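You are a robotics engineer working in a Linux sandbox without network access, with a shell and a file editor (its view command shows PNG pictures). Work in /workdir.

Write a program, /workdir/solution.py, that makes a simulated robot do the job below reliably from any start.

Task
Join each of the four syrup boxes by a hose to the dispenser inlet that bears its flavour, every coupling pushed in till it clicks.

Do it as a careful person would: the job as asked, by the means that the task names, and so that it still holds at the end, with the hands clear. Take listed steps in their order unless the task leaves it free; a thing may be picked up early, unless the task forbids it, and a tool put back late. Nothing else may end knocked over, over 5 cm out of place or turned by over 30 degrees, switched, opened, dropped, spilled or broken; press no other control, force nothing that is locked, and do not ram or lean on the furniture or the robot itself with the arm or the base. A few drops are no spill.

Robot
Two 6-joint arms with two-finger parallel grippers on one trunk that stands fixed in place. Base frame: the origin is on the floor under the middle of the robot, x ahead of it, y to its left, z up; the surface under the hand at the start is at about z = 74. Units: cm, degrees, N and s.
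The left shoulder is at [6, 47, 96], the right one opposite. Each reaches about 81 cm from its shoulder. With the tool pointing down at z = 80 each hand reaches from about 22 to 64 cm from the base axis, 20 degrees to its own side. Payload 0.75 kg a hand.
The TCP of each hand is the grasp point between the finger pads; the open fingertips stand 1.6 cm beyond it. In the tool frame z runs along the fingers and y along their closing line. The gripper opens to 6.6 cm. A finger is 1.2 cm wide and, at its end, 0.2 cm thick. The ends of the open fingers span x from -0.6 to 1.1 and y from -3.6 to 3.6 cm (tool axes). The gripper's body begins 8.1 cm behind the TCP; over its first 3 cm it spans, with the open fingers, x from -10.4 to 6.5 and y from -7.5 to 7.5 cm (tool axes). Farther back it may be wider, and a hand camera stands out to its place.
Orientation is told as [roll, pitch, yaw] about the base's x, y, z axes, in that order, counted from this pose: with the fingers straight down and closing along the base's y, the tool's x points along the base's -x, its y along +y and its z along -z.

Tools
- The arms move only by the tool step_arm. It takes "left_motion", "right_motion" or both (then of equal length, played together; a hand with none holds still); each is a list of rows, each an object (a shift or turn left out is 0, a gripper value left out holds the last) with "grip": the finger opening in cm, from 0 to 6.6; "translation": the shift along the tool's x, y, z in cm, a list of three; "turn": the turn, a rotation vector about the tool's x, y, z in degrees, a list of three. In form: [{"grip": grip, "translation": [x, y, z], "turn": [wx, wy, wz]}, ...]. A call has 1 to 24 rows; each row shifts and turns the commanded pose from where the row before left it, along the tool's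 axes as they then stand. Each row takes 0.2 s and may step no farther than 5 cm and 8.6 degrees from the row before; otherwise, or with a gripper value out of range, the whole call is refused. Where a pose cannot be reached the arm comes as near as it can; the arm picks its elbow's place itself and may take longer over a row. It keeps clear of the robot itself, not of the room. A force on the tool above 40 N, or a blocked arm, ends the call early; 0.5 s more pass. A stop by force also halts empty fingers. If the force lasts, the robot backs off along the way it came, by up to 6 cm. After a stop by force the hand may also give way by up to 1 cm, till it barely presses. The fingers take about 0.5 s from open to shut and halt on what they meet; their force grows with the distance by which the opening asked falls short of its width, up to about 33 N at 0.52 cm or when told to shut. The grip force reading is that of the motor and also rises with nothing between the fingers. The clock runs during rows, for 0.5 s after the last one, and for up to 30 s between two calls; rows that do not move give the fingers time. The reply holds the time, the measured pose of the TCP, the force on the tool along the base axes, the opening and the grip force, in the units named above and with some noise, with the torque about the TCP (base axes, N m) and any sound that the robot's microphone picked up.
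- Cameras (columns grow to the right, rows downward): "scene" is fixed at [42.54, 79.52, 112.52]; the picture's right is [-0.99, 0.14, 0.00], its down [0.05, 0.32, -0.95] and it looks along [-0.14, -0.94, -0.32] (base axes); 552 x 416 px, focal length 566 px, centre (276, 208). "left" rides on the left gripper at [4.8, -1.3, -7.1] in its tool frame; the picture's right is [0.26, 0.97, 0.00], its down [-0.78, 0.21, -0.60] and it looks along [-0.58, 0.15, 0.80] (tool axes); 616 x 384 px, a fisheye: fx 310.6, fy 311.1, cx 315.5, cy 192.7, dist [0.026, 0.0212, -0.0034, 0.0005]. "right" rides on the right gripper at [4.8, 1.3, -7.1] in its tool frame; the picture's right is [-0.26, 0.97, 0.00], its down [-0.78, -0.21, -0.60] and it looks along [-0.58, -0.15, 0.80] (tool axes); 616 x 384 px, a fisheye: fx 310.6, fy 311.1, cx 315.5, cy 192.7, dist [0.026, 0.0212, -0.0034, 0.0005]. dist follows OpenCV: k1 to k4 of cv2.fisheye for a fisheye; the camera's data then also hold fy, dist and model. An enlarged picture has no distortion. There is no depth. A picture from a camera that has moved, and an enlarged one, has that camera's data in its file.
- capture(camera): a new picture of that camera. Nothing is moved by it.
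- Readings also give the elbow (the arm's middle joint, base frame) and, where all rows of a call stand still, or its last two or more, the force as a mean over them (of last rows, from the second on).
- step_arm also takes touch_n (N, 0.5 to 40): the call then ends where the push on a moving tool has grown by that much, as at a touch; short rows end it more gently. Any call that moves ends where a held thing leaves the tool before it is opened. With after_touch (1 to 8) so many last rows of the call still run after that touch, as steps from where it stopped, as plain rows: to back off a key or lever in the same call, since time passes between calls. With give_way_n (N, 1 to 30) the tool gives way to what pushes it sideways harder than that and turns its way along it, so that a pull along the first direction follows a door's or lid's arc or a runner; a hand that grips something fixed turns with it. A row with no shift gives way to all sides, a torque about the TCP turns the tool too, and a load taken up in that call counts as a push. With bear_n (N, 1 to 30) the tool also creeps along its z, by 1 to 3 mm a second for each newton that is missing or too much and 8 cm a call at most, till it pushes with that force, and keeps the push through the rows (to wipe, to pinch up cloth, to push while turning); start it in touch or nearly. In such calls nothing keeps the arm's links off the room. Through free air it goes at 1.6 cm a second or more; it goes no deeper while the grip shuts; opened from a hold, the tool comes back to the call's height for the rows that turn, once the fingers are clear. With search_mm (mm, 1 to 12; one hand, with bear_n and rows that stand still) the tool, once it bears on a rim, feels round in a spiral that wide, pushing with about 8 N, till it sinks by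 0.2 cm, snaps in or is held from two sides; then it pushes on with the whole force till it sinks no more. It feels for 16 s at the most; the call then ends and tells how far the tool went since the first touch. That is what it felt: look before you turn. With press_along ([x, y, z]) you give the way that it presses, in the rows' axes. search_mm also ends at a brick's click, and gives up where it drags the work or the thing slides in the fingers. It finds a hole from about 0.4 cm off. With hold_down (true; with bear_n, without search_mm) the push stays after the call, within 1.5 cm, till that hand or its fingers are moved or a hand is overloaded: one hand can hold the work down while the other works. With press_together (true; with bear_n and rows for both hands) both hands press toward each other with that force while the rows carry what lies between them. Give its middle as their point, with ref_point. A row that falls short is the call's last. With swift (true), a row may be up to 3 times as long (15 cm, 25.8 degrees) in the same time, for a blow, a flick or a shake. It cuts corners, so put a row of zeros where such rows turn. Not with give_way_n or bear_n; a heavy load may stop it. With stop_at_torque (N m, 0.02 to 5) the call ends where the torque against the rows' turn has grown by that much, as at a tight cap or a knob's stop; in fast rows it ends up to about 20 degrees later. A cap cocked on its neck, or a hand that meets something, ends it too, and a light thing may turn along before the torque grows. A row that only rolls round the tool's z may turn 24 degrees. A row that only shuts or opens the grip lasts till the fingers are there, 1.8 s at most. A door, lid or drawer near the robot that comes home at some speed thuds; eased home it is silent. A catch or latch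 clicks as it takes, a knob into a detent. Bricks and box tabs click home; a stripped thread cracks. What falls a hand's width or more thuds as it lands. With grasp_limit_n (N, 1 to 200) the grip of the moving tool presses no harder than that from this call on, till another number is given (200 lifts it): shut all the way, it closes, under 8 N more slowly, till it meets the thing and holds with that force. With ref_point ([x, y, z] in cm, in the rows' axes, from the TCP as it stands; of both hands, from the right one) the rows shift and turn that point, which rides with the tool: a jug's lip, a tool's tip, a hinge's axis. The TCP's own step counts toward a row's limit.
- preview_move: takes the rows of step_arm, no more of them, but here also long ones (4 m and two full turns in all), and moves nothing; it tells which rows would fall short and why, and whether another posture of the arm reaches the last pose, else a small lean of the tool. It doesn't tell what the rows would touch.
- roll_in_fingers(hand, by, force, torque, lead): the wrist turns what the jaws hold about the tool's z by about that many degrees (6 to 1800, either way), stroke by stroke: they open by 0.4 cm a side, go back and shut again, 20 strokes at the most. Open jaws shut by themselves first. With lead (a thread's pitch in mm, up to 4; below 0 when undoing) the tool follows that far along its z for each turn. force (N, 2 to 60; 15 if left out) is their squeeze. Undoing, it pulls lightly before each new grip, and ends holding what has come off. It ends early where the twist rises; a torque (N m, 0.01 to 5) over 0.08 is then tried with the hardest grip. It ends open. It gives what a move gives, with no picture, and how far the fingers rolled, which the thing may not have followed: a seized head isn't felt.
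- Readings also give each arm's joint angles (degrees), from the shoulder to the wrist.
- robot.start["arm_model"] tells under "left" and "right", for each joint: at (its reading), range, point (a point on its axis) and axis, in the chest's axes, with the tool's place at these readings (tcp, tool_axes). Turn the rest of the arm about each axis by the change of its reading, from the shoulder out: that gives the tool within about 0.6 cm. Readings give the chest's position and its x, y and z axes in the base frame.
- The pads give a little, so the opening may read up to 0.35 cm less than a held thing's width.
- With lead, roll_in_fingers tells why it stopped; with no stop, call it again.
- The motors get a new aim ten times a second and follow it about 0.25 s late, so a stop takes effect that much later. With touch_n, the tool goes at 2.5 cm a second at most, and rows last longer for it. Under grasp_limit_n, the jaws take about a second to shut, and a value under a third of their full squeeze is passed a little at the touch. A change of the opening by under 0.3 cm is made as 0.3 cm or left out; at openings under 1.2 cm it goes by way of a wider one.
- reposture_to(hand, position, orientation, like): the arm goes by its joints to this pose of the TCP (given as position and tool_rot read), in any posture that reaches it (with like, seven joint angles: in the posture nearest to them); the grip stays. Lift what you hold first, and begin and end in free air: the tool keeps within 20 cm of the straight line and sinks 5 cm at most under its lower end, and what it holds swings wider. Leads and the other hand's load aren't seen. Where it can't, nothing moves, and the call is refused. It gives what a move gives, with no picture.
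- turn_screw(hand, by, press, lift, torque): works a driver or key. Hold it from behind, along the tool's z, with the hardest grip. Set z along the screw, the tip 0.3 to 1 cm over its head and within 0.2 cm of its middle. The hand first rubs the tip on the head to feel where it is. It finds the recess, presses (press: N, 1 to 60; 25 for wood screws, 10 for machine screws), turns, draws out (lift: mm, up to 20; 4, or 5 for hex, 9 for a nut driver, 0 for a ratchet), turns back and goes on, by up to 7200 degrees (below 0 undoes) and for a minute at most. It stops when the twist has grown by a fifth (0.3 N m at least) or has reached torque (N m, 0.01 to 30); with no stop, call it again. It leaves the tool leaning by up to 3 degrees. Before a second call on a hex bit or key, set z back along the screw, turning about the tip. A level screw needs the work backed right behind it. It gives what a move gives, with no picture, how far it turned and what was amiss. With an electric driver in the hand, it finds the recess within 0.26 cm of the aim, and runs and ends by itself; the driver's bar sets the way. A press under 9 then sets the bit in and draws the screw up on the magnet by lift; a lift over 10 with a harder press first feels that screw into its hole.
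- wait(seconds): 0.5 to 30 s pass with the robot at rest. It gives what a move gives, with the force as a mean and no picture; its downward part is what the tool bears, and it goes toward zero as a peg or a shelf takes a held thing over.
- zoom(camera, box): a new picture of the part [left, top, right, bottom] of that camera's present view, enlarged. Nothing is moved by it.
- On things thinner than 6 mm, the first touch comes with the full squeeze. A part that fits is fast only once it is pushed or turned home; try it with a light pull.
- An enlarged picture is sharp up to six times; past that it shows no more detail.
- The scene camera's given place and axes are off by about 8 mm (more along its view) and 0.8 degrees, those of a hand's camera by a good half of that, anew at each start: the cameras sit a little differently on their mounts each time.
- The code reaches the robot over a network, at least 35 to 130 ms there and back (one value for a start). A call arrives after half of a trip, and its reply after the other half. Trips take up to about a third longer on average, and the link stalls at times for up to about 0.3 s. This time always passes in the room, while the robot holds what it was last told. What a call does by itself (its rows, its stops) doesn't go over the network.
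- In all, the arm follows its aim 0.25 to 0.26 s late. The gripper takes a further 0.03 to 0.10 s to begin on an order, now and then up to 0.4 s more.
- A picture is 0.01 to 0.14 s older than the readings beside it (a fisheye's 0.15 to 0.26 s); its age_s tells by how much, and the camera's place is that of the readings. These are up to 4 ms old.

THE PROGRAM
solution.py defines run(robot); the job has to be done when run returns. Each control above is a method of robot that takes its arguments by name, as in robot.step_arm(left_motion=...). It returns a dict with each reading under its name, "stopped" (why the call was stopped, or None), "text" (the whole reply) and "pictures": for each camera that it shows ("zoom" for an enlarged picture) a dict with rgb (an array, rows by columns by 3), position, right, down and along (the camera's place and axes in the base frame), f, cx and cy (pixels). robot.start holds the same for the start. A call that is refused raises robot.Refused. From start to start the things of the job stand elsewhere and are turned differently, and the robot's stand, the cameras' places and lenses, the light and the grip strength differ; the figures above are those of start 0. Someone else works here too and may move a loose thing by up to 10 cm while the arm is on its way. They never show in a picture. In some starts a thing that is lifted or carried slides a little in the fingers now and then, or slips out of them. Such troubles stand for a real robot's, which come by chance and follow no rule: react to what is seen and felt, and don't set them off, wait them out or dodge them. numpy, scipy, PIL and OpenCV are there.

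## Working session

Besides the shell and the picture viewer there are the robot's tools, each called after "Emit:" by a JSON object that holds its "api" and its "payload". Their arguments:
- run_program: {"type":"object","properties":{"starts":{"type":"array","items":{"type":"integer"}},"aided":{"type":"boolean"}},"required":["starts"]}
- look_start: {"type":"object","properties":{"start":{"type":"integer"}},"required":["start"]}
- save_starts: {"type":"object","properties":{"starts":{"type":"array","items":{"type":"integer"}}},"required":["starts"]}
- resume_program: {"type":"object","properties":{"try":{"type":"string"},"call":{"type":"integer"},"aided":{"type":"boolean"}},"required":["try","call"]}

Start 0 reads:
time: 0.0
left_position: [39.9, 12.05, 96.41]
left_tool_rot: [0.9, 1.0, -0.2]
left_force: [0.2, -0.5, 0.8]
left_torque: [-0.04, 0.01, 0.0]
left_opening: 6.6
left_grasp_force: 0.1
left_joint angles: [45.8, 28.0, 0.0, 68.3, 0.1, 85.0, 45.6]
left_elbow: [19.49, 33.11, 119.7]
right_position: [43.63, -26.18, 99.66]
right_tool_rot: [-0.6, 1.1, 0.3]
right_force: [-0.2, -0.2, 0.8]
right_torque: [0.01, 0.04, 0.01]
right_opening: 6.6
right_grasp_force: 0.0
right_joint angles: [29.0, 15.3, 0.0, 81.8, 0.0, 84.1, 28.6]
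right_elbow: [17.98, -40.39, 123.39]
chest position: [-0.01, -0.01, 95.98]
chest axes: [[1.0, 0.0, 0.0], [0.0, 1.0, 0.0], [0.0, 0.0, 1.0]]
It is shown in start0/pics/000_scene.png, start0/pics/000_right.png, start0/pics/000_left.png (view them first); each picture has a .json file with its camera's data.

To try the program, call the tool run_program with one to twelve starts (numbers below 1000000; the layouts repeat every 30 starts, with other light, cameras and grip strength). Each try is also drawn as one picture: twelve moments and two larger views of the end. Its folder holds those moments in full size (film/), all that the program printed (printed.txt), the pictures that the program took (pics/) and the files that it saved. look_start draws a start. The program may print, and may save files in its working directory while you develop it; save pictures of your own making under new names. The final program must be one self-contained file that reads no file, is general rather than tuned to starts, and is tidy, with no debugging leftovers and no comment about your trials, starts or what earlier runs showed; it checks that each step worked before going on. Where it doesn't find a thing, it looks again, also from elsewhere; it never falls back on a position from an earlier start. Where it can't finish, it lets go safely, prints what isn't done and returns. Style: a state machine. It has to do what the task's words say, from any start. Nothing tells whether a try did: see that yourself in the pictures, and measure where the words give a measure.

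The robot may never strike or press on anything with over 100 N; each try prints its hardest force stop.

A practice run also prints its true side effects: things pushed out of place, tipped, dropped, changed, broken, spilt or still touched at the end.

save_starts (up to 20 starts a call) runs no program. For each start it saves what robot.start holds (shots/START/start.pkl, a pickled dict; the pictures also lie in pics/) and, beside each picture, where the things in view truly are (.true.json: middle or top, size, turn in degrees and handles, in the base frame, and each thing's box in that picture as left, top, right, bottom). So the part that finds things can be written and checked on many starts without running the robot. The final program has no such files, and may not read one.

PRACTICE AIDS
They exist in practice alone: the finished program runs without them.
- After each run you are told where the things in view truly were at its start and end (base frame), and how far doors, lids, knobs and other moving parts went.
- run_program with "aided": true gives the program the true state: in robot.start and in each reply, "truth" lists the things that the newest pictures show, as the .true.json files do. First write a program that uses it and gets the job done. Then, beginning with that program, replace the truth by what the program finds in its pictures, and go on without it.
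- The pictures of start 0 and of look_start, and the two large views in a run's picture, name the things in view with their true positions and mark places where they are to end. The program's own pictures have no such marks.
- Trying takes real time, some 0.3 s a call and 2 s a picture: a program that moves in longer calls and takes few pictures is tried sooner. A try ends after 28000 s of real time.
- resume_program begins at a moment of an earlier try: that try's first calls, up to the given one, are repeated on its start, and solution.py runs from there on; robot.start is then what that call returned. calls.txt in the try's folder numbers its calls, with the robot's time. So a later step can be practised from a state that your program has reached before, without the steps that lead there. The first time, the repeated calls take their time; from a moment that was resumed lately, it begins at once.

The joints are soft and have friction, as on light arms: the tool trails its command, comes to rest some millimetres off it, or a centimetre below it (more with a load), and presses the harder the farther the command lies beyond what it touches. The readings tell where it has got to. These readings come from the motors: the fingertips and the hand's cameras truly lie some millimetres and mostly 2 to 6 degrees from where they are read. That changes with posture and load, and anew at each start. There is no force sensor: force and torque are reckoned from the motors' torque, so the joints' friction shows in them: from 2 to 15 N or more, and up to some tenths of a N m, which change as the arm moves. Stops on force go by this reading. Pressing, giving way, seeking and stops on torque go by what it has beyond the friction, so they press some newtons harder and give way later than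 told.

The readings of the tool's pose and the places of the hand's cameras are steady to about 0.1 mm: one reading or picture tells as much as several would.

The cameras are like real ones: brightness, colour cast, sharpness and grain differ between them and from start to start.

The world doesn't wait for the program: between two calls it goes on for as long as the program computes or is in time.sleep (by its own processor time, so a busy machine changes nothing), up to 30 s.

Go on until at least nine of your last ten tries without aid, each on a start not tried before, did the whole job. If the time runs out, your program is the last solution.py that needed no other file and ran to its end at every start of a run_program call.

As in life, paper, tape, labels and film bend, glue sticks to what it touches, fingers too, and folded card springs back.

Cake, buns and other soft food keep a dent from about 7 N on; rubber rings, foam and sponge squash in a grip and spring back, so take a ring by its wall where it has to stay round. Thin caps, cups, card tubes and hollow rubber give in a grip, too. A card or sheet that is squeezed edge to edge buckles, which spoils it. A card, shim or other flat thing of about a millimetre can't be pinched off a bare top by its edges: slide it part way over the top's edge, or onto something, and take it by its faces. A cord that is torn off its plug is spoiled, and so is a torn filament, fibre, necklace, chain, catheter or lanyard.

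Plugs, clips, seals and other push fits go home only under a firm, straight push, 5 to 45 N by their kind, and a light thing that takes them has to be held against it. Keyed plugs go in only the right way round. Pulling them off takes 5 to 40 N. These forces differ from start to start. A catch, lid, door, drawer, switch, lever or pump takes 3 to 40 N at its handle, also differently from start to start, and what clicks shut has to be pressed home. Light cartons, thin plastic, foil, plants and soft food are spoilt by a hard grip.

```bash
cd /workdir; ls -laR . | head -50; cat start0/pics/*.json; nproc; free -g; python3 -c "import cv2, scipy, numpy; print(cv2.__version__, scipy.__version__, numpy.__version__)"
```

```text
.:
total 16
drwxr-xr-x  4 agent agent 4096 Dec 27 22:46 .
drwxr-xr-x 22 root  root  4096 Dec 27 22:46 ..
drwxr-xr-x  2 agent agent 4096 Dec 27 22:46 pics
drwxr-xr-x  3 agent agent 4096 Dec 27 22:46 start0

./pics:
total 8
drwxr-xr-x 2 agent agent 4096 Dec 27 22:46 .
drwxr-xr-x 4 agent agent 4096 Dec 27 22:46 ..

./start0:
total 12
drwxr-xr-x 3 agent agent 4096 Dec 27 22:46 .
drwxr-xr-x 4 agent agent 4096 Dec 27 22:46 ..
drwxr-xr-x 2 agent agent 4096 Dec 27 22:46 pics

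./start0/pics:
total 944
drwxr-xr-x 2 agent agent   4096 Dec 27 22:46 .
drwxr-xr-x 3 agent agent   4096 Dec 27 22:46 ..
-rw-r--r-- 1 agent agent    266 Jan  1  1970 000_left.json
-rw-r--r-- 1 agent agent 327368 Jan  1  1970 000_left.png
-rw-r--r-- 1 agent agent    272 Jan  1  1970 000_right.json
-rw-r--r-- 1 agent agent 292775 Jan  1  1970 000_right.png
-rw-r--r-- 1 agent agent    194 Jan  1  1970 000_scene.json
-rw-r--r-- 1 agent agent 322801 Jan  1  1970 000_scene.png
{"position": [35.14, 10.7, 103.56], "right": [-0.254, 0.967, 0.0197], "down": [0.7879, 0.195, 0.5841], "along": [0.561, 0.1639, -0.8115], "f": 310.6, "cx": 315.5, "cy": 192.7, "fy": 311.1, "dist": [0.026, 0.0212, -0.0034, 0.0005], "model": "fisheye", "age_s": 0.196}{"position": [38.92, -24.97, 106.92], "right": [0.25, 0.9681, -0.0161], "down": [0.7893, -0.1941, 0.5826], "along": [0.5609, -0.1584, -0.8126], "f": 310.6, "cx": 315.5, "cy": 192.7, "fy": 311.1, "dist": [0.026, 0.0212, -0.0034, 0.0005], "model": "fisheye", "age_s": 0.194}{"position": [42.54, 79.52, 112.52], "right": [-0.9896, 0.1435, 0.0], "down": [0.0464, 0.32, -0.9463], "along": [-0.1358, -0.9365, -0.3234], "f": 566.5, "cx": 276.0, "cy": 208.0, "age_s": 0.077}2
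               total        used        free      shared  buff/cache   available
Mem:               3           0           3           0           0           3
Swap:              0           0           0
4.12.0 1.16.1 2.3.5
```

View /workdir/start0/pics/000_scene.png

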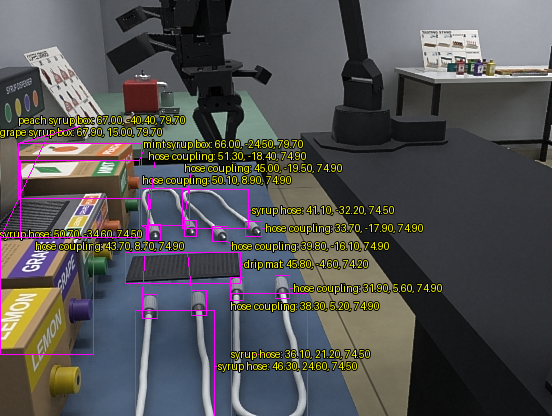

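View /workdir/start0/pics/000_left.png

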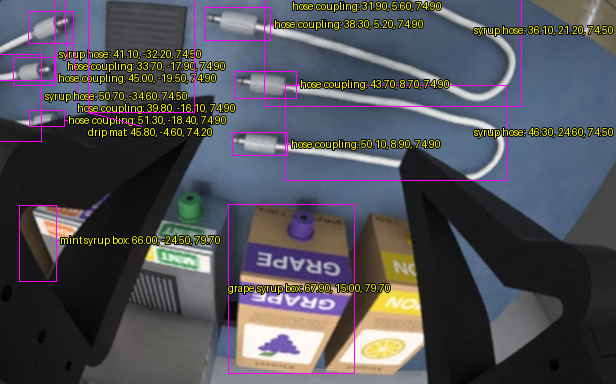

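View /workdir/start0/pics/000_right.png

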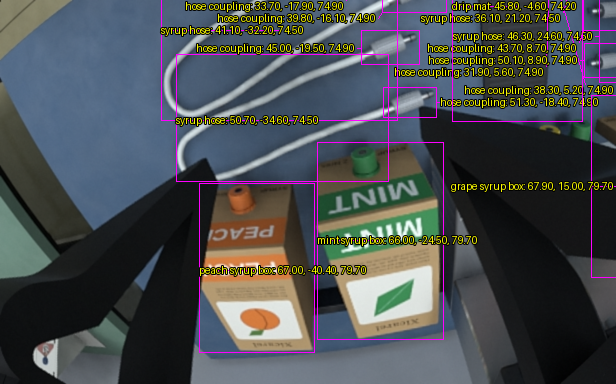

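Emit:
{"api": "save_starts", "payload": {"starts": [0,1,2,3,4,5,6,7,8,9,10,11,12,13,14,15,16,17,18,19]}}

```text
shots/0: start.pkl, pics/000_scene.true.json, pics/000_right.true.json, pics/000_left.true.json
shots/1: start.pkl, pics/000_scene.true.json, pics/000_right.true.json, pics/000_left.true.json
shots/2: start.pkl, pics/000_scene.true.json, pics/000_right.true.json, pics/000_left.true.json
shots/3: start.pkl, pics/000_scene.true.json, pics/000_right.true.json, pics/000_left.true.json
shots/4: start.pkl, pics/000_scene.true.json, pics/000_right.true.json, pics/000_left.true.json
shots/5: start.pkl, pics/000_scene.true.json, pics/000_right.true.json, pics/000_left.true.json
shots/6: start.pkl, pics/000_scene.true.json, pics/000_right.true.json, pics/000_left.true.json
shots/7: start.pkl, pics/000_scene.true.json, pics/000_right.true.json, pics/000_left.true.json
shots/8: start.pkl, pics/000_scene.true.json, pics/000_right.true.json, pics/000_left.true.json
shots/9: start.pkl, pics/000_scene.true.json, pics/000_right.true.json, pics/000_left.true.json
shots/10: start.pkl, pics/000_scene.true.json, pics/000_right.true.json, pics/000_left.true.json
shots/11: start.pkl, pics/000_scene.true.json, pics/000_right.true.json, pics/000_left.true.json
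shots/12: start.pkl, pics/000_scene.true.json, pics/000_right.true.json, pics/000_left.true.json
shots/13: start.pkl, pics/000_scene.true.json, pics/000_right.true.json, pics/000_left.true.json
shots/14: start.pkl, pics/000_scene.true.json, pics/000_right.true.json, pics/000_left.true.json
shots/15: start.pkl, pics/000_scene.true.json, pics/000_right.true.json, pics/000_left.true.json
shots/16: start.pkl, pics/000_scene.true.json, pics/000_right.true.json, pics/000_left.true.json
shots/17: start.pkl, pics/000_scene.true.json, pics/000_right.true.json, pics/000_left.true.json
shots/18: start.pkl, pics/000_scene.true.json, pics/000_right.true.json, pics/000_left.true.json
shots/19: start.pkl, pics/000_scene.true.json, pics/000_right.true.json, pics/000_left.true.json
```

Emit:
{"api": "look_start", "payload": {"start": 1}}

```text
time: 0.0
left_position: [35.04, 4.04, 98.39]
left_tool_rot: [1.2, 0.8, -0.3]
left_force: [0.3, 0.7, 0.9]
left_torque: [-0.02, 0.04, 0.02]
left_opening: 6.6
left_grasp_force: 0.1
left_joint angles: [55.9, 35.9, 0.0, 51.2, 0.0, 94.4, 55.6]
left_elbow: [18.5, 28.4, 116.78]
right_position: [34.04, -24.28, 104.53]
right_tool_rot: [-0.7, 0.8, 0.1]
right_force: [0.3, 0.2, -0.1]
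right_torque: [0.01, 0.05, 0.02]
right_opening: 6.6
right_grasp_force: 0.1
right_joint angles: [39.0, 1.0, 0.0, 91.6, 0.0, 88.5, 38.9]
right_elbow: [11.11, -42.88, 125.91]
chest position: [0.02, 0.0, 95.99]
chest axes: [[1.0, 0.0004, 0.0], [-0.0004, 1.0, 0.0], [0.0, 0.0, 1.0]]
pictures: runs/002_start1/pics/000_scene.png, runs/002_start1/pics/000_right.png, runs/002_start1/pics/000_left.png
```

Emit:
{"api": "save_starts", "payload": {"starts": [20,21,22,23,24,25,26,27,28,29]}}

```text
shots/20: start.pkl, pics/000_scene.true.json, pics/000_right.true.json, pics/000_left.true.json
shots/21: start.pkl, pics/000_scene.true.json, pics/000_right.true.json, pics/000_left.true.json
shots/22: start.pkl, pics/000_scene.true.json, pics/000_right.true.json, pics/000_left.true.json
shots/23: start.pkl, pics/000_scene.true.json, pics/000_right.true.json, pics/000_left.true.json
shots/24: start.pkl, pics/000_scene.true.json, pics/000_right.true.json, pics/000_left.true.json
shots/25: start.pkl, pics/000_scene.true.json, pics/000_right.true.json, pics/000_left.true.json
shots/26: start.pkl, pics/000_scene.true.json, pics/000_right.true.json, pics/000_left.true.json
shots/27: start.pkl, pics/000_scene.true.json, pics/000_right.true.json, pics/000_left.true.json
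shots/28: start.pkl, pics/000_scene.true.json, pics/000_right.true.json, pics/000_left.true.json
shots/29: start.pkl, pics/000_scene.true.json, pics/000_right.true.json, pics/000_left.true.json
```

```bash
cd /workdir; ls shots/0 shots/0/pics; cat shots/0/pics/000_scene.true.json; echo; cat shots/0/pics/000_left.true.json; echo; python3 -c "
import pickle
d=pickle.load(open('shots/0/start.pkl','rb'))
for k,v in d.items():
    if k=='pictures':
        for c,p in v.items(): print(c,{a:(b if a!='rgb' else b.shape) for a,b in p.items()})
    else: print(k,':',v)
"
```

```text
shots/0:
pics
start.pkl

shots/0/pics:
000_left.json
000_left.png
000_left.true.json
000_right.json
000_right.png
000_right.true.json
000_scene.json
000_scene.png
000_scene.true.json
{"time_s": 0.0, "things": [{"name": "syrup hose", "centre": [36.1, 21.2, 74.5], "corners": [[32.1, 8.3, 74.9], [38.5, 7.9, 74.9], [39.1, 31.8, 74.4], [34.1, 32.2, 74.4]], "top_z": 74.9, "box": [231, 293, 307, 416]}, {"name": "hose coupling", "centre": [31.9, 5.6, 74.9], "size": [1.8, 1.8, 5.7], "yaw": 175.0, "tilt": 90, "foot_top_z": [74.0, 75.8], "box": [275, 275, 289, 298]}, {"name": "hose coupling", "centre": [38.3, 5.2, 74.9], "size": [1.8, 1.8, 5.7], "yaw": 173.0, "tilt": 90, "foot_top_z": [74.0, 75.8], "box": [230, 277, 243, 300]}, {"name": "syrup hose", "centre": [46.3, 24.6, 74.5], "corners": [[43.3, 35.4, 74.4], [43.6, 11.4, 74.9], [50.0, 11.6, 74.9], [48.4, 35.4, 74.4]], "top_z": 74.9, "box": [135, 310, 214, 416]}, {"name": "hose coupling", "centre": [43.7, 8.7, 74.9], "size": [1.8, 1.8, 5.7], "yaw": -179.0, "tilt": 90, "foot_top_z": [74.0, 75.8], "box": [191, 290, 206, 315]}, {"name": "hose coupling", "centre": [50.1, 8.9, 74.9], "size": [1.8, 1.8, 5.7], "yaw": 179.0, "tilt": 90, "foot_top_z": [74.0, 75.8], "box":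 [142, 294, 157, 318]}, {"name": "syrup hose", "centre": [41.1, -32.2, 74.5], "corners": [[34.4, -20.4, 74.9], [41.7, -43.1, 74.4], [46.1, -42.9, 74.4], [40.6, -18.7, 74.9]], "top_z": 74.9, "box": [182, 189, 248, 228]}, {"name": "hose coupling", "centre": [33.7, -17.9, 74.9], "size": [1.8, 1.8, 5.7], "yaw": -165.0, "tilt": 90, "foot_top_z": [74.0, 75.8], "box": [245, 221, 261, 236]}, {"name": "hose coupling", "centre": [39.8, -16.1, 74.9], "size": [1.8, 1.8, 5.7], "yaw": -166.0, "tilt": 90, "foot_top_z": [74.0, 75.8], "box": [212, 226, 227, 241]}, {"name": "syrup hose", "centre": [50.7, -34.6, 74.5], "corners": [[45.4, -22.1, 74.9], [50.1, -45.5, 74.4], [54.5, -45.7, 74.4], [51.7, -21.0, 74.9]], "top_z": 74.9, "box": [141, 188, 189, 225]}, {"name": "hose coupling", "centre": [45.0, -19.5, 74.9], "size": [1.8, 1.8, 5.7], "yaw": -171.0, "tilt": 90, "foot_top_z": [74.0, 75.8], "box": [184, 220, 196, 236]}, {"name": "hose coupling", "centre": [51.3, -18.4, 74.9], "size": [1.8, 1.8, 5.7], "yaw": -173.0, "tilt": 90, "foot_top_z": [74.0, 75.8], "box": [148, 224, 160, 240]}, {"name": "drip mat", "centre": [45.8, -4.6, 74.2], "size": [9.0, 17.0, 0.4], "yaw": -91.0, "tilt": 0, "foot_top_z": [74.0, 74.4], "box": [125, 252, 240, 283]}, {"name": "mint syrup box", "centre": [66.0, -24.5, 79.7], "size": [11.0, 23.2, 11.5], "yaw": -89.0, "tilt": 0, "foot_top_z": [74.0, 85.5], "box": [20, 160, 139, 237]}, {"name": "grape syrup box", "centre": [67.9, 15.0, 79.7], "size": [11.0, 23.2, 11.5], "yaw": -90.0, "tilt": 0, "foot_top_z": [74.0, 85.5], "box": [0, 237, 93, 354]}, {"name": "peach syrup box", "centre": [67.0, -40.4, 79.7], "size": [11.0, 23.2, 11.5], "yaw": -98.0, "tilt": 0, "foot_top_z": [74.0, 85.5], "box": [18, 143, 141, 198]}]}
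{"time_s": 0.0, "things": [{"name": "syrup hose", "centre": [36.1, 21.2, 74.5], "corners": [[32.1, 8.3, 74.9], [38.5, 7.9, 74.9], [39.1, 31.8, 74.4], [34.1, 32.2, 74.4]], "top_z": 74.9, "box": [264, -44, 521, 106]}, {"name": "hose coupling", "centre": [31.9, 5.6, 74.9], "size": [1.8, 1.8, 5.7], "yaw": 175.0, "tilt": 90, "foot_top_z": [74.0, 75.8], "box": [217, -62, 288, -28]}, {"name": "hose coupling", "centre": [38.3, 5.2, 74.9], "size": [1.8, 1.8, 5.7], "yaw": 173.0, "tilt": 90, "foot_top_z": [74.0, 75.8], "box": [204, 7, 270, 40]}, {"name": "syrup hose", "centre": [46.3, 24.6, 74.5], "corners": [[43.3, 35.4, 74.4], [43.6, 11.4, 74.9], [50.0, 11.6, 74.9], [48.4, 35.4, 74.4]], "top_z": 74.9, "box": [285, 85, 506, 180]}, {"name": "hose coupling", "centre": [43.7, 8.7, 74.9], "size": [1.8, 1.8, 5.7], "yaw": -179.0, "tilt": 90, "foot_top_z": [74.0, 75.8], "box": [235, 71, 296, 98]}, {"name": "hose coupling", "centre": [50.1, 8.9, 74.9], "size": [1.8, 1.8, 5.7], "yaw": 179.0, "tilt": 90, "foot_top_z": [74.0, 75.8], "box": [232, 132, 287, 155]}, {"name": "syrup hose", "centre": [41.1, -32.2, 74.5], "corners": [[34.4, -20.4, 74.9], [41.7, -43.1, 74.4], [46.1, -42.9, 74.4], [40.6, -18.7, 74.9]], "top_z": 74.9, "box": [-49, -39, 55, 80]}, {"name": "hose coupling", "centre": [33.7, -17.9, 74.9], "size": [1.8, 1.8, 5.7], "yaw": -165.0, "tilt": 90, "foot_top_z": [74.0, 75.8], "box": [12, -50, 63, -9]}, {"name": "hose coupling", "centre": [39.8, -16.1, 74.9], "size": [1.8, 1.8, 5.7], "yaw": -166.0, "tilt": 90, "foot_top_z": [74.0, 75.8], "box": [28, 11, 73, 43]}, {"name": "syrup hose", "centre": [50.7, -34.6, 74.5], "corners": [[45.4, -22.1, 74.9], [50.1, -45.5, 74.4], [54.5, -45.7, 74.4], [51.7, -21.0, 74.9]], "top_z": 74.9, "box": [-57, 54, 41, 141]}, {"name": "hose coupling", "centre":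 [45.0, -19.5, 74.9], "size": [1.8, 1.8, 5.7], "yaw": -171.0, "tilt": 90, "foot_top_z": [74.0, 75.8], "box": [13, 57, 54, 85]}, {"name": "hose coupling", "centre": [51.3, -18.4, 74.9], "size": [1.8, 1.8, 5.7], "yaw": -173.0, "tilt": 90, "foot_top_z": [74.0, 75.8], "box": [29, 110, 64, 126]}, {"name": "drip mat", "centre": [45.8, -4.6, 74.2], "size": [9.0, 17.0, 0.4], "yaw": -91.0, "tilt": 0, "foot_top_z": [74.0, 74.4], "box": [88, -16, 194, 112]}, {"name": "mint syrup box", "centre": [66.0, -24.5, 79.7], "size": [11.0, 23.2, 11.5], "yaw": -89.0, "tilt": 0, "foot_top_z": [74.0, 85.5], "box": [19, 205, 56, 281]}, {"name": "grape syrup box", "centre": [67.9, 15.0, 79.7], "size": [11.0, 23.2, 11.5], "yaw": -90.0, "tilt": 0, "foot_top_z": [74.0, 85.5], "box": [228, 204, 354, 373]}, {"name": "peach syrup box", "centre": [67.0, -40.4, 79.7], "size": [11.0, 23.2, 11.5], "yaw": -98.0, "tilt": 0, "foot_top_z": [74.0, 85.5]}]}
stopped : None
text : time: 0.0
left_position: [39.9, 12.05, 96.41]
left_tool_rot: [0.9, 1.0, -0.2]
left_force: [0.2, -0.5, 0.8]
left_torque: [-0.04, 0.01, 0.0]
left_opening: 6.6
left_grasp_force: 0.1
left_joint angles: [45.8, 28.0, 0.0, 68.3, 0.1, 85.0, 45.6]
left_elbow: [19.49, 33.11, 119.7]
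right_position: [43.63, -26.18, 99.66]
right_tool_rot: [-0.6, 1.1, 0.3]
right_force: [-0.2, -0.2, 0.8]
right_torque: [0.01, 0.04, 0.01]
right_opening: 6.6
right_grasp_force: 0.0
right_joint angles: [29.0, 15.3, 0.0, 81.8, 0.0, 84.1, 28.6]
right_elbow: [17.98, -40.39, 123.39]
chest position: [-0.01, -0.01, 95.98]
chest axes: [[1.0, 0.0, 0.0], [0.0, 1.0, 0.0], [0.0, 0.0, 1.0]]
time : 0.0
left_position : [39.9, 12.05, 96.41]
left_tool_rot : [0.9, 1.0, -0.2]
left_force : [0.2, -0.5, 0.8]
left_torque : [-0.04, 0.01, 0.0]
left_opening : 6.6
left_grasp_force : 0.1
left_joint angles : [45.8, 28.0, 0.0, 68.3, 0.1, 85.0, 45.6]
left_elbow : [19.49, 33.11, 119.7]
right_position : [43.63, -26.18, 99.66]
right_tool_rot : [-0.6, 1.1, 0.3]
right_force : [-0.2, -0.2, 0.8]
right_torque : [0.01, 0.04, 0.01]
right_opening : 6.6
right_grasp_force : 0.0
right_joint angles : [29.0, 15.3, 0.0, 81.8, 0.0, 84.1, 28.6]
right_elbow : [17.98, -40.39, 123.39]
chest position : [-0.01, -0.01, 95.98]
chest axes : [[1.0, 0.0, 0.0], [0.0, 1.0, 0.0], [0.0, 0.0, 1.0]]
scene {'position': array([ 42.54,  79.52, 112.52]), 'right': array([-0.9896,  0.1435,  0.    ]), 'down': array([ 0.0464,  0.32  , -0.9463]), 'along': array([-0.1358, -0.9365, -0.3234]), 'f': 566.5, 'cx': 276.0, 'cy': 208.0, 'age_s': 0.077, 'rgb': (416, 552, 3)}
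right {'position': array([ 38.92, -24.97, 106.92]), 'right': array([ 0.25  ,  0.9681, -0.0161]), 'down': array([ 0.7893, -0.1941,  0.5826]), 'along': array([ 0.5609, -0.1584, -0.8126]), 'f': 310.6, 'cx': 315.5, 'cy': 192.7, 'fy': 311.1, 'dist': array([ 0.026 ,  0.0212, -0.0034,  0.0005]), 'model': 'fisheye', 'age_s': 0.194, 'rgb': (384, 616, 3)}
left {'position': array([ 35.14,  10.7 , 103.56]), 'right': array([-0.254 ,  0.967 ,  0.0197]), 'down': array([0.7879, 0.195 , 0.5841]), 'along': array([ 0.561 ,  0.1639, -0.8115]), 'f': 310.6, 'cx': 315.5, 'cy': 192.7, 'fy': 311.1, 'dist': array([ 0.026 ,  0.0212, -0.0034,  0.0005]), 'model': 'fisheye', 'age_s': 0.196, 'rgb': (384, 616, 3)}
arm_model : {'left': {'at': [45.82, 28.0, 0.0, 68.35, 0.13, 85.03, 45.56], 'range': [[-175.0, 175.0], [-104.0, 70.0], [0.0, 0.0], [2.0, 178.0], [-175.0, 175.0], [-105.0, 126.0], [-175.0, 175.0]], 'point': [[6.0, 47.0, -4.8], [6.0, 47.0, 0.0], [6.0, 47.0, 0.0], [19.48, 33.13, 23.69], [33.33, 18.87, 21.48], [40.26, 11.75, 20.37], [40.07, 11.91, 9.9]], 'axis': [[0.0, 0.0, -1.0], [0.7171, 0.6969, 0.0], [0.0, 0.0, 0.0], [0.7171, 0.6969, 0.0], [-0.6927, 0.7127, 0.1106], [0.717, 0.6971, -0.0022], [0.0185, -0.0158, 0.9997]], 'slides': [False, False, False, False, False, False, False], 'tcp': [39.9, 12.06, 0.4], 'tool_axes': [[-0.9998, 0.0034, 0.0177], [0.0037, 0.9999, 0.0157], [-0.0177, 0.0158, -0.9997]]}, 'right': {'at': [28.96, 15.33, 0.0, 81.84, -0.01, 84.09, 28.64], 'range': [[-175.0, 175.0], [-104.0, 70.0], [0.0, 0.0], [2.0, 178.0], [-175.0, 175.0], [-105.0, 126.0], [-175.0, 175.0]], 'point': [[6.0, -47.0, -4.81], [6.0, -47.0, 0.0], [6.0, -47.0, 0.0], [17.96, -40.38, 27.36], [35.33, -30.77, 24.86], [44.01, -25.97, 23.61], [43.81, -26.08, 13.14]], 'axis': [[0.0, 0.0, 1.0], [-0.4842, 0.875, 0.0],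 [0.0, 0.0, 0.0], [-0.4842, 0.875, 0.0], [0.8681, 0.4804, -0.1248], [-0.4842, 0.875, -0.0002], [-0.0192, -0.0109, -0.9998]], 'slides': [False, False, False, False, False, False, False], 'tcp': [43.63, -26.18, 3.64], 'tool_axes': [[-0.9998, -0.0046, 0.0185], [-0.0048, 0.9999, -0.0108], [-0.0184, -0.0108, -0.9998]]}}
```

```bash
cd /workdir; mkdir -p tmp; cat > tmp/mont.py <<'E'
import pickle, numpy as np, cv2, sys
def load(s): return pickle.load(open(f'/workdir/shots/{s}/start.pkl','rb'))
for g in range(0,30,4):
    rows=[]
    for s in range(g,min(30,g+4)):
        d=load(s)
        ims=[d['pictures'][c]['rgb'] for c in ('scene','right','left')]
        ims=[cv2.resize(i,(int(i.shape[1]*384/i.shape[0]),384)) for i in ims]
        r=np.hstack(ims).copy()
        cv2.putText(r,str(s),(5,25),0,1,(255,255,0),2)
        rows.append(r)
    cv2.imwrite(f'/workdir/tmp/m{g}.png',np.vstack(rows)[...,::-1])
E
python3 tmp/mont.py
```

```text
(no output)
```

View /workdir/tmp/m0.png

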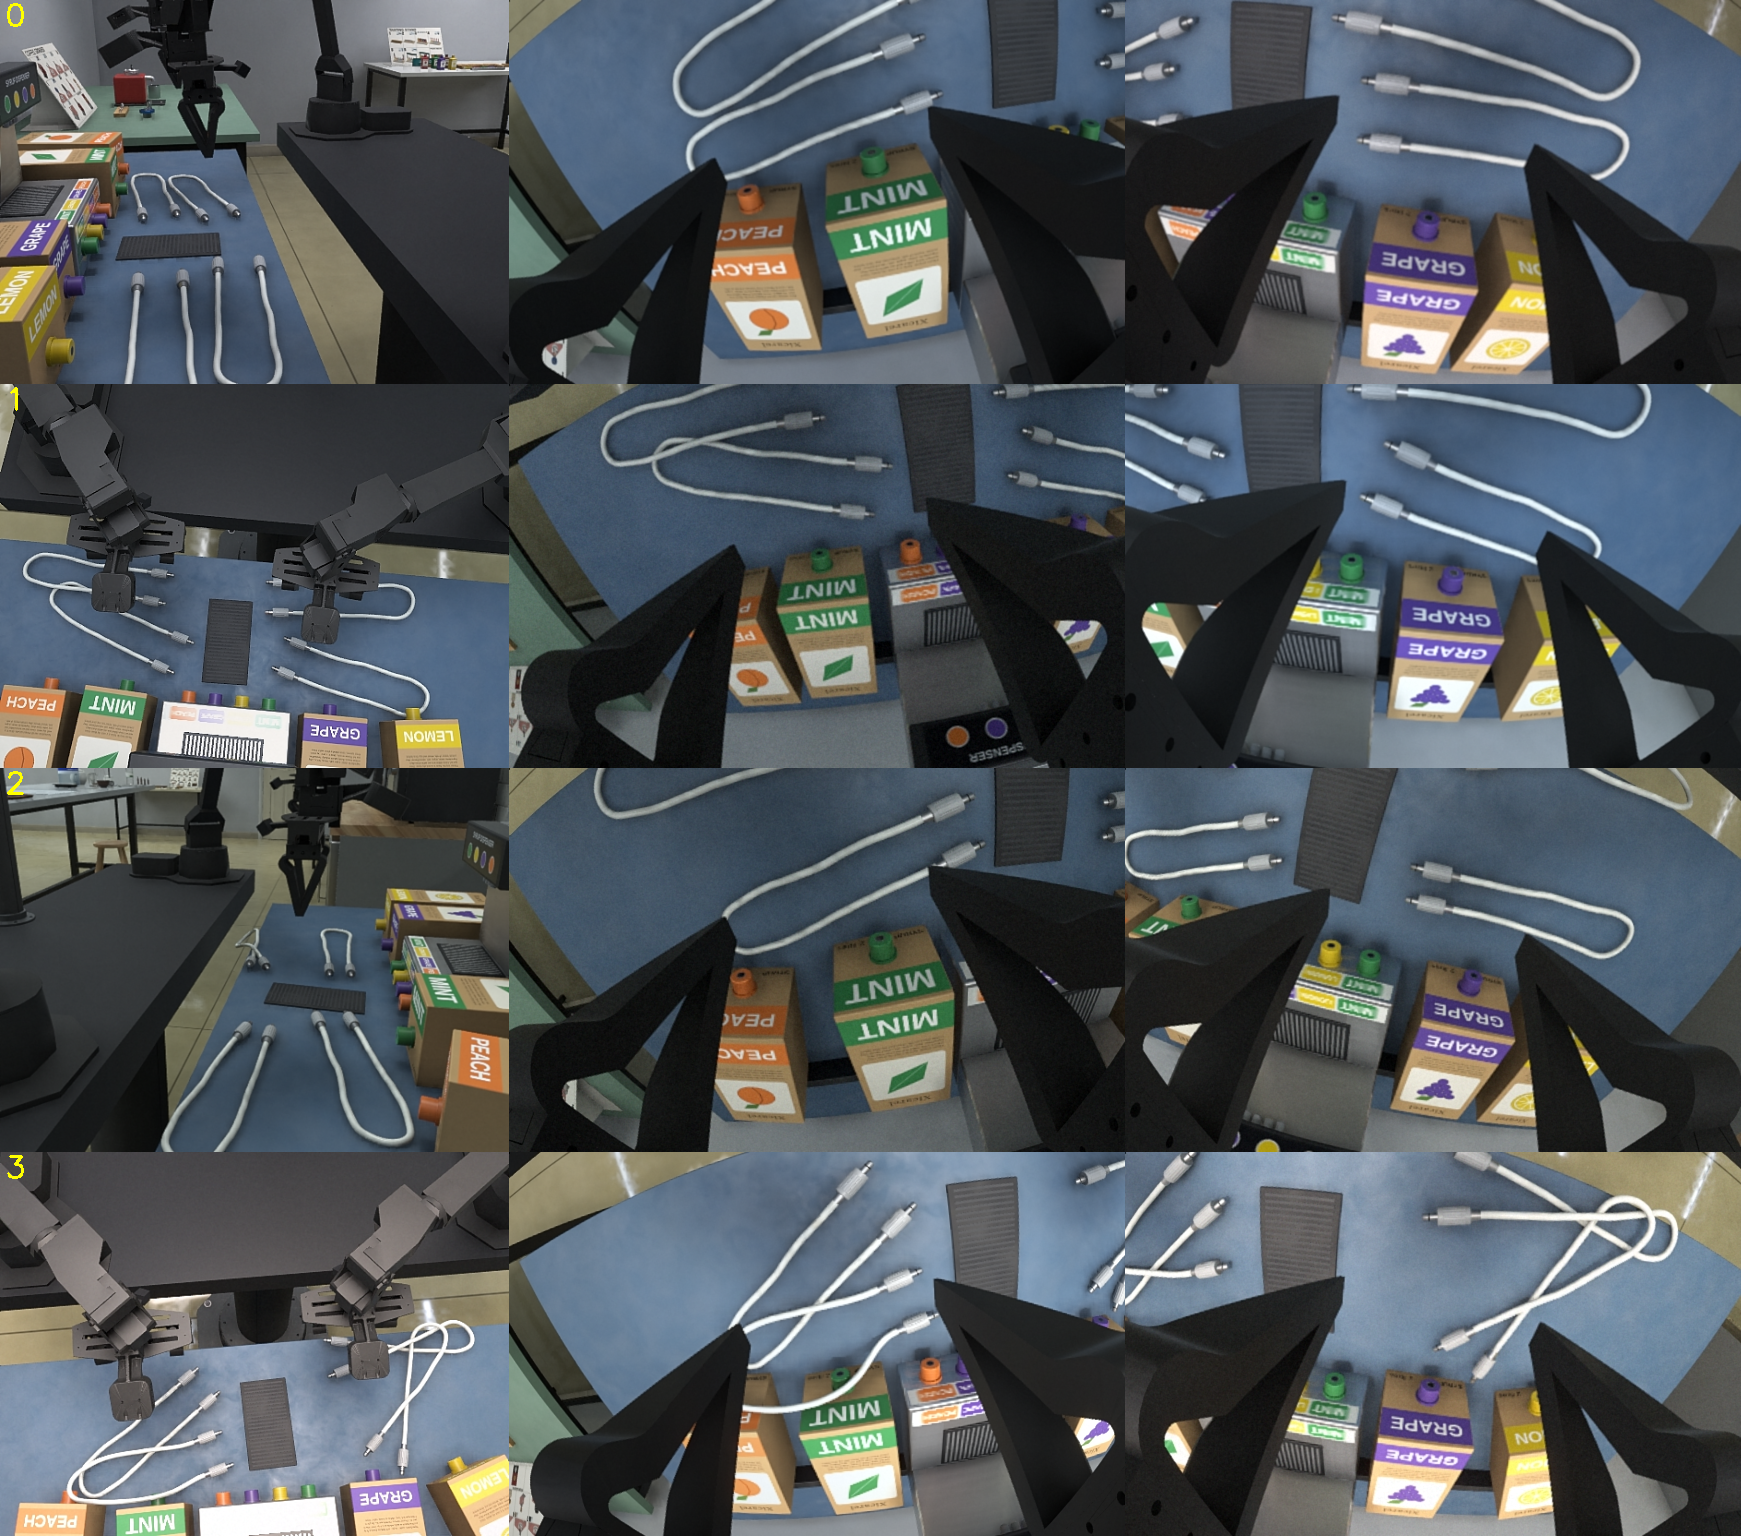

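View /workdir/tmp/m4.png

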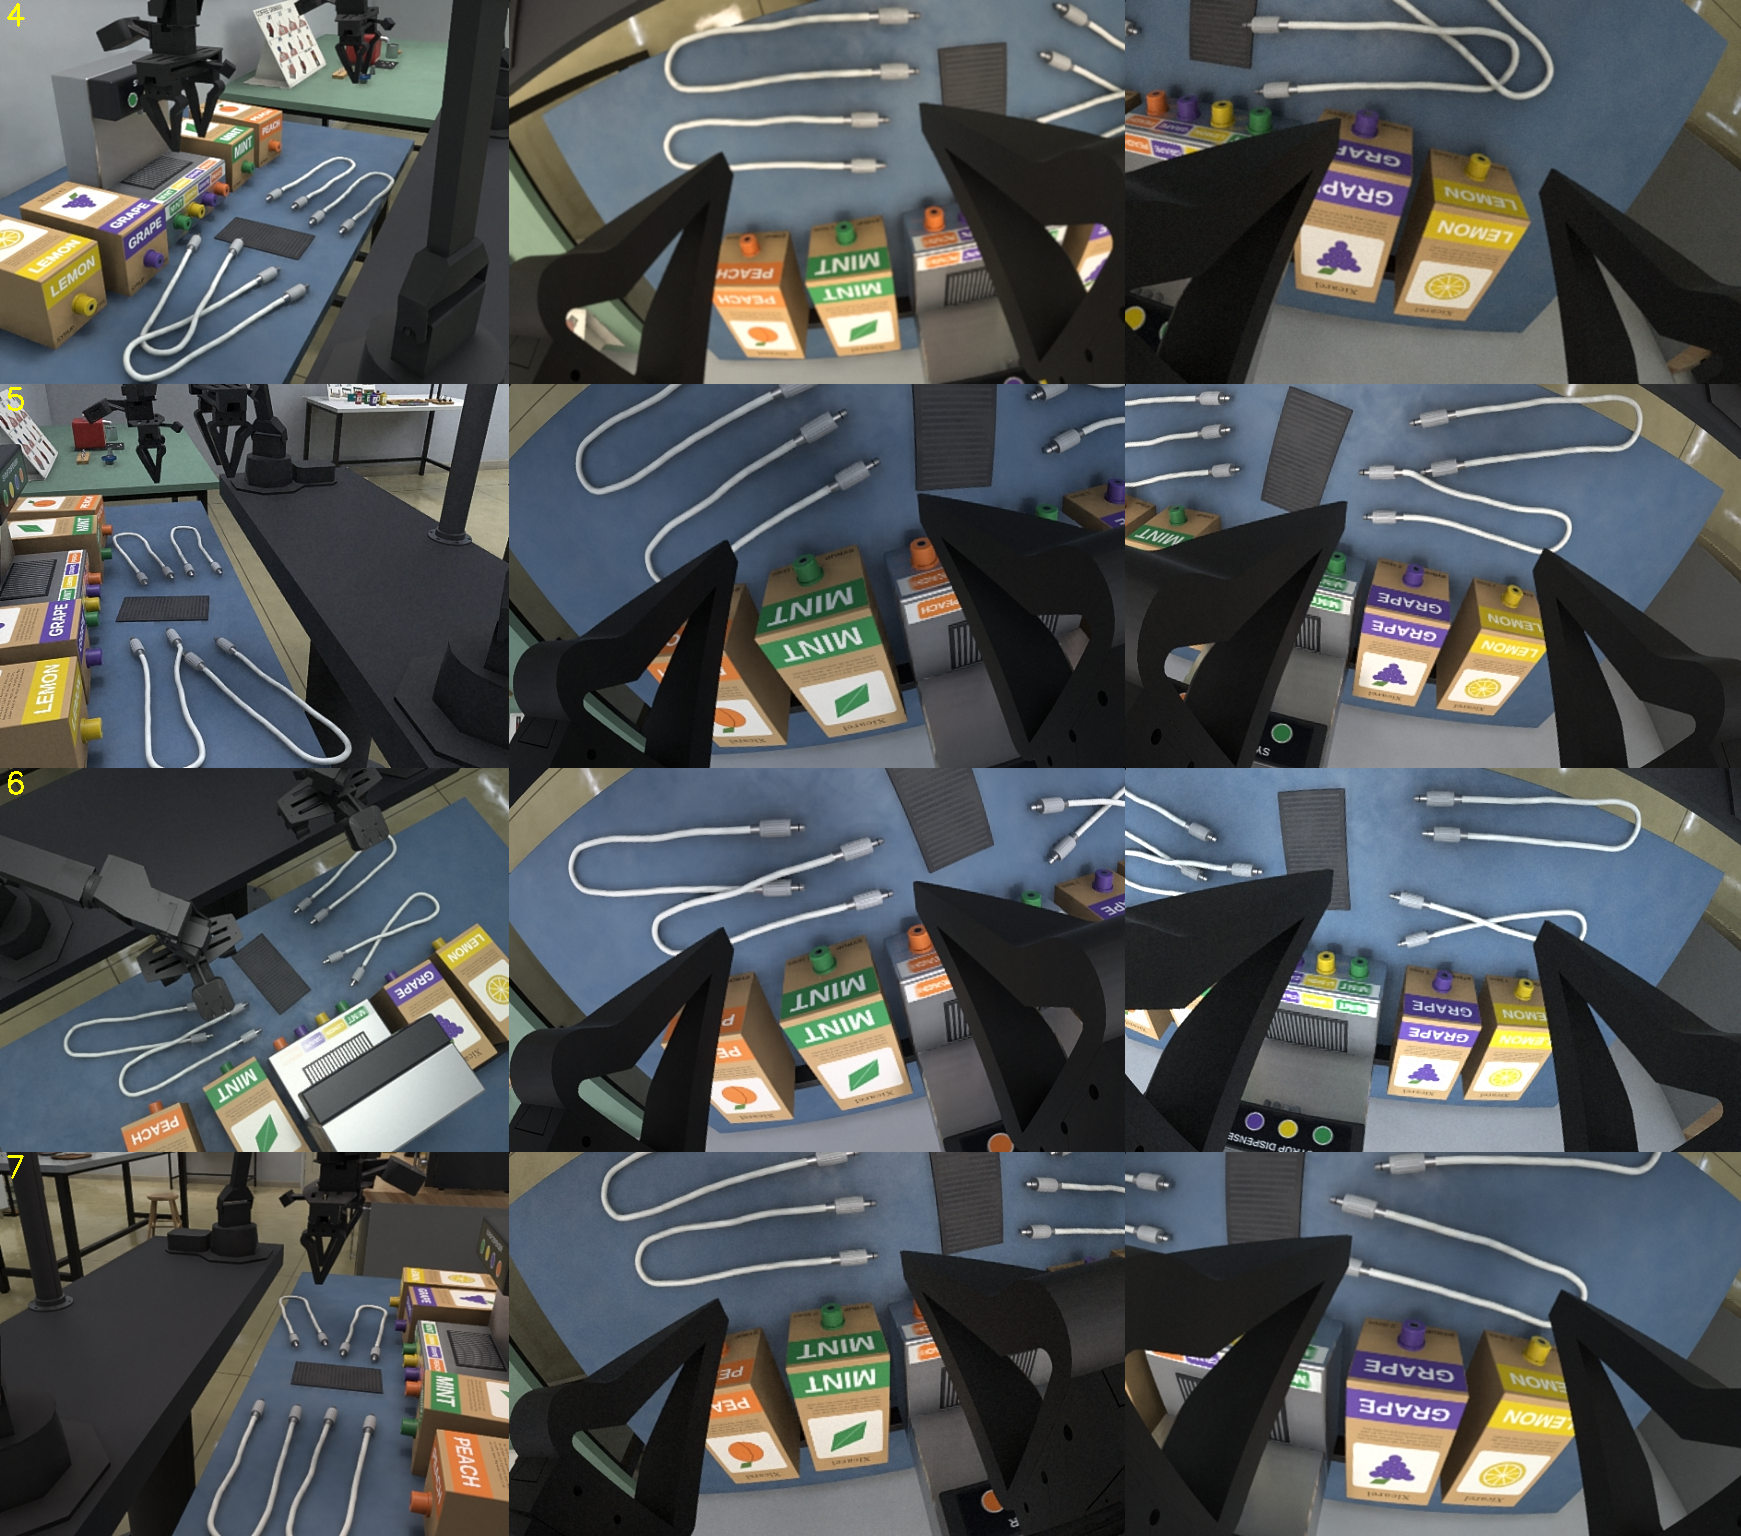

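```bash
cd /workdir; cat > tmp/mont2.py <<'E'
import pickle, numpy as np, cv2, sys
def load(s): return pickle.load(open(f'/workdir/shots/{s}/start.pkl','rb'))
for g in (8,20):
    rows=[]
    ss=list(range(g,min(30,g+12)))
    ims=[]
    for s in ss:
        d=load(s)
        r=d['pictures']['scene']['rgb'].copy()
        r=cv2.resize(r,(480,362),interpolation=cv2.INTER_AREA)
        cv2.putText(r,str(s),(5,25),0,1,(255,255,0),2)
        ims.append(r)
    while len(ims)<12: ims.append(ims[0]*0)
    cv2.imwrite(f'/workdir/tmp/s{g}.png',np.vstack([np.hstack(ims[i:i+4]) for i in (0,4,8)])[...,::-1])
E
python3 tmp/mont2.py
python3 - <<'E'
import json,pickle,numpy as np
names=set()
for s in range(30):
    th={}
    for c in ('scene','left','right'):
        for t in json.load(open(f'/workdir/shots/{s}/pics/000_{c}.true.json'))['things']:
            th[(t['name'],tuple(t.get('centre',t.get('top',[]))))]=t
            names.add(t['name'])
    out=[]
    for (n,c),t in th.items():
        if 'box' in n or 'disp' in n: out.append(f"{n.split()[0] if 'box' in n else n}{list(c)}y{t.get('yaw')}")
    print(s,' '.join(sorted(out)))
print(names)
E
```

```text
0 grape[67.9, 15.0, 79.7]y-90.0 mint[66.0, -24.5, 79.7]y-89.0 peach[67.0, -40.4, 79.7]y-98.0
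1 grape[62.9, 9.0, 79.7]y-90.0 mint[61.9, -29.8, 79.7]y-93.0 syrup dispenser[62.9, -10.0, 89.0]y-90.0
2 grape[62.1, 15.2, 79.7]y-90.0 mint[61.4, -23.5, 79.7]y-90.0 peach[61.9, -42.1, 79.7]y-103.0
3 grape[66.3, 14.1, 79.7]y-90.0 mint[67.1, -23.7, 79.7]y-89.0 syrup dispenser[67.9, -5.0, 89.0]y-90.0
4 grape[60.7, 29.6, 79.7]y-91.0 lemon[62.9, 43.5, 79.7]y-90.0 syrup dispenser[62.9, 10.0, 89.0]y-90.0
5 mint[61.0, -19.3, 79.7]y-89.0 peach[60.9, -35.1, 79.7]y-96.0 syrup dispenser[62.9, 0.0, 89.0]y-90.0
6 mint[61.7, -23.8, 79.7]y-89.0 peach[61.0, -40.8, 79.7]y-97.0 syrup dispenser[62.9, -5.0, 89.0]y-90.0
7 grape[61.7, 19.6, 79.7]y-88.0 lemon[60.7, 33.1, 79.7]y-92.0 mint[61.8, -19.8, 79.7]y-95.0
8 grape[60.4, 15.4, 79.7]y-88.0 mint[61.5, -25.1, 79.7]y-93.0 syrup dispenser[62.9, -5.0, 89.0]y-90.0
9 grape[61.1, 20.1, 79.7]y-87.0 mint[61.1, -20.2, 79.7]y-89.0 syrup dispenser[62.9, 0.0, 89.0]y-90.0
10 grape[56.7, 10.2, 79.7]y-91.0 mint[57.9, -30.0, 79.7]y-90.0 syrup dispenser[57.9, -10.0, 89.0]y-90.0
11 mint[67.9, -15.0, 79.7]y-90.0 peach[66.4, -29.7, 79.7]y-94.0 syrup dispenser[67.9, 5.0, 89.0]y-90.0
12 grape[67.5, 19.4, 79.7]y-94.0 lemon[63.9, 33.4, 79.7]y-89.0 mint[66.6, -19.5, 79.7]y-92.0
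13 mint[57.9, -30.0, 79.7]y-90.0 peach[54.7, -42.9, 79.7]y-91.0 syrup dispenser[57.9, -10.0, 89.0]y-90.0
14 grape[62.9, 20.0, 79.7]y-90.0 lemon[61.6, 33.0, 79.7]y-92.0 syrup dispenser[62.9, 0.0, 89.0]y-90.0
15 mint[67.0, -24.8, 79.7]y-93.0 peach[67.9, -38.5, 79.7]y-90.0 syrup dispenser[67.9, -5.0, 89.0]y-90.0
16 mint[65.4, -15.2, 79.7]y-88.0 syrup dispenser[67.9, 5.0, 89.0]y-90.0
17 grape[60.9, 24.9, 79.7]y-87.0 lemon[61.2, 39.5, 79.7]y-88.0 syrup dispenser[62.9, 5.0, 89.0]y-90.0
18 grape[62.8, 20.3, 79.7]y-88.0 mint[61.4, -20.8, 79.7]y-90.0 syrup dispenser[62.9, 0.0, 89.0]y-90.0
19 mint[57.9, -20.0, 79.7]y-90.0 peach[55.0, -33.6, 79.7]y-87.0 syrup dispenser[57.9, 0.0, 89.0]y-90.0
20 mint[62.9, -15.0, 79.7]y-90.0 peach[61.3, -31.4, 79.7]y-104.0 syrup dispenser[62.9, 5.0, 89.0]y-90.0
21 grape[62.8, 14.2, 79.7]y-92.0 mint[61.6, -23.8, 79.7]y-90.0 peach[60.3, -41.3, 79.7]y-106.0
22 grape[67.9, 20.0, 79.7]y-90.0 lemon[67.2, 34.8, 79.7]y-83.0 mint[65.9, -19.6, 79.7]y-92.0
23 grape[67.9, 25.0, 79.7]y-90.0 mint[67.9, -15.0, 79.7]y-90.0 syrup dispenser[67.9, 5.0, 89.0]y-90.0
24 grape[62.9, 15.0, 79.7]y-90.0 mint[62.3, -23.8, 79.7]y-91.0 syrup dispenser[62.9, -5.0, 89.0]y-90.0
25 grape[67.9, 30.0, 79.7]y-90.0 lemon[64.6, 46.2, 79.7]y-79.0 syrup dispenser[67.9, 10.0, 89.0]y-90.0
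26 grape[61.9, 28.8, 79.7]y-89.0 lemon[62.9, 43.1, 79.7]y-89.0 syrup dispenser[62.9, 10.0, 89.0]y-90.0
27 grape[61.5, 30.3, 79.7]y-87.0 lemon[60.6, 44.0, 79.7]y-89.0 syrup dispenser[62.9, 10.0, 89.0]y-90.0
28 mint[62.9, -20.0, 79.7]y-90.0 peach[60.8, -34.0, 79.7]y-94.0 syrup dispenser[62.9, 0.0, 89.0]y-90.0
29 grape[62.9, 15.0, 79.7]y-90.0 mint[62.2, -24.7, 79.7]y-90.0 syrup dispenser[62.9, -5.0, 89.0]y-90.0
{'grape syrup box', 'peach syrup box', 'hose coupling', 'drip mat', 'lemon syrup box', 'mint syrup box', 'syrup hose', 'syrup dispenser'}
```

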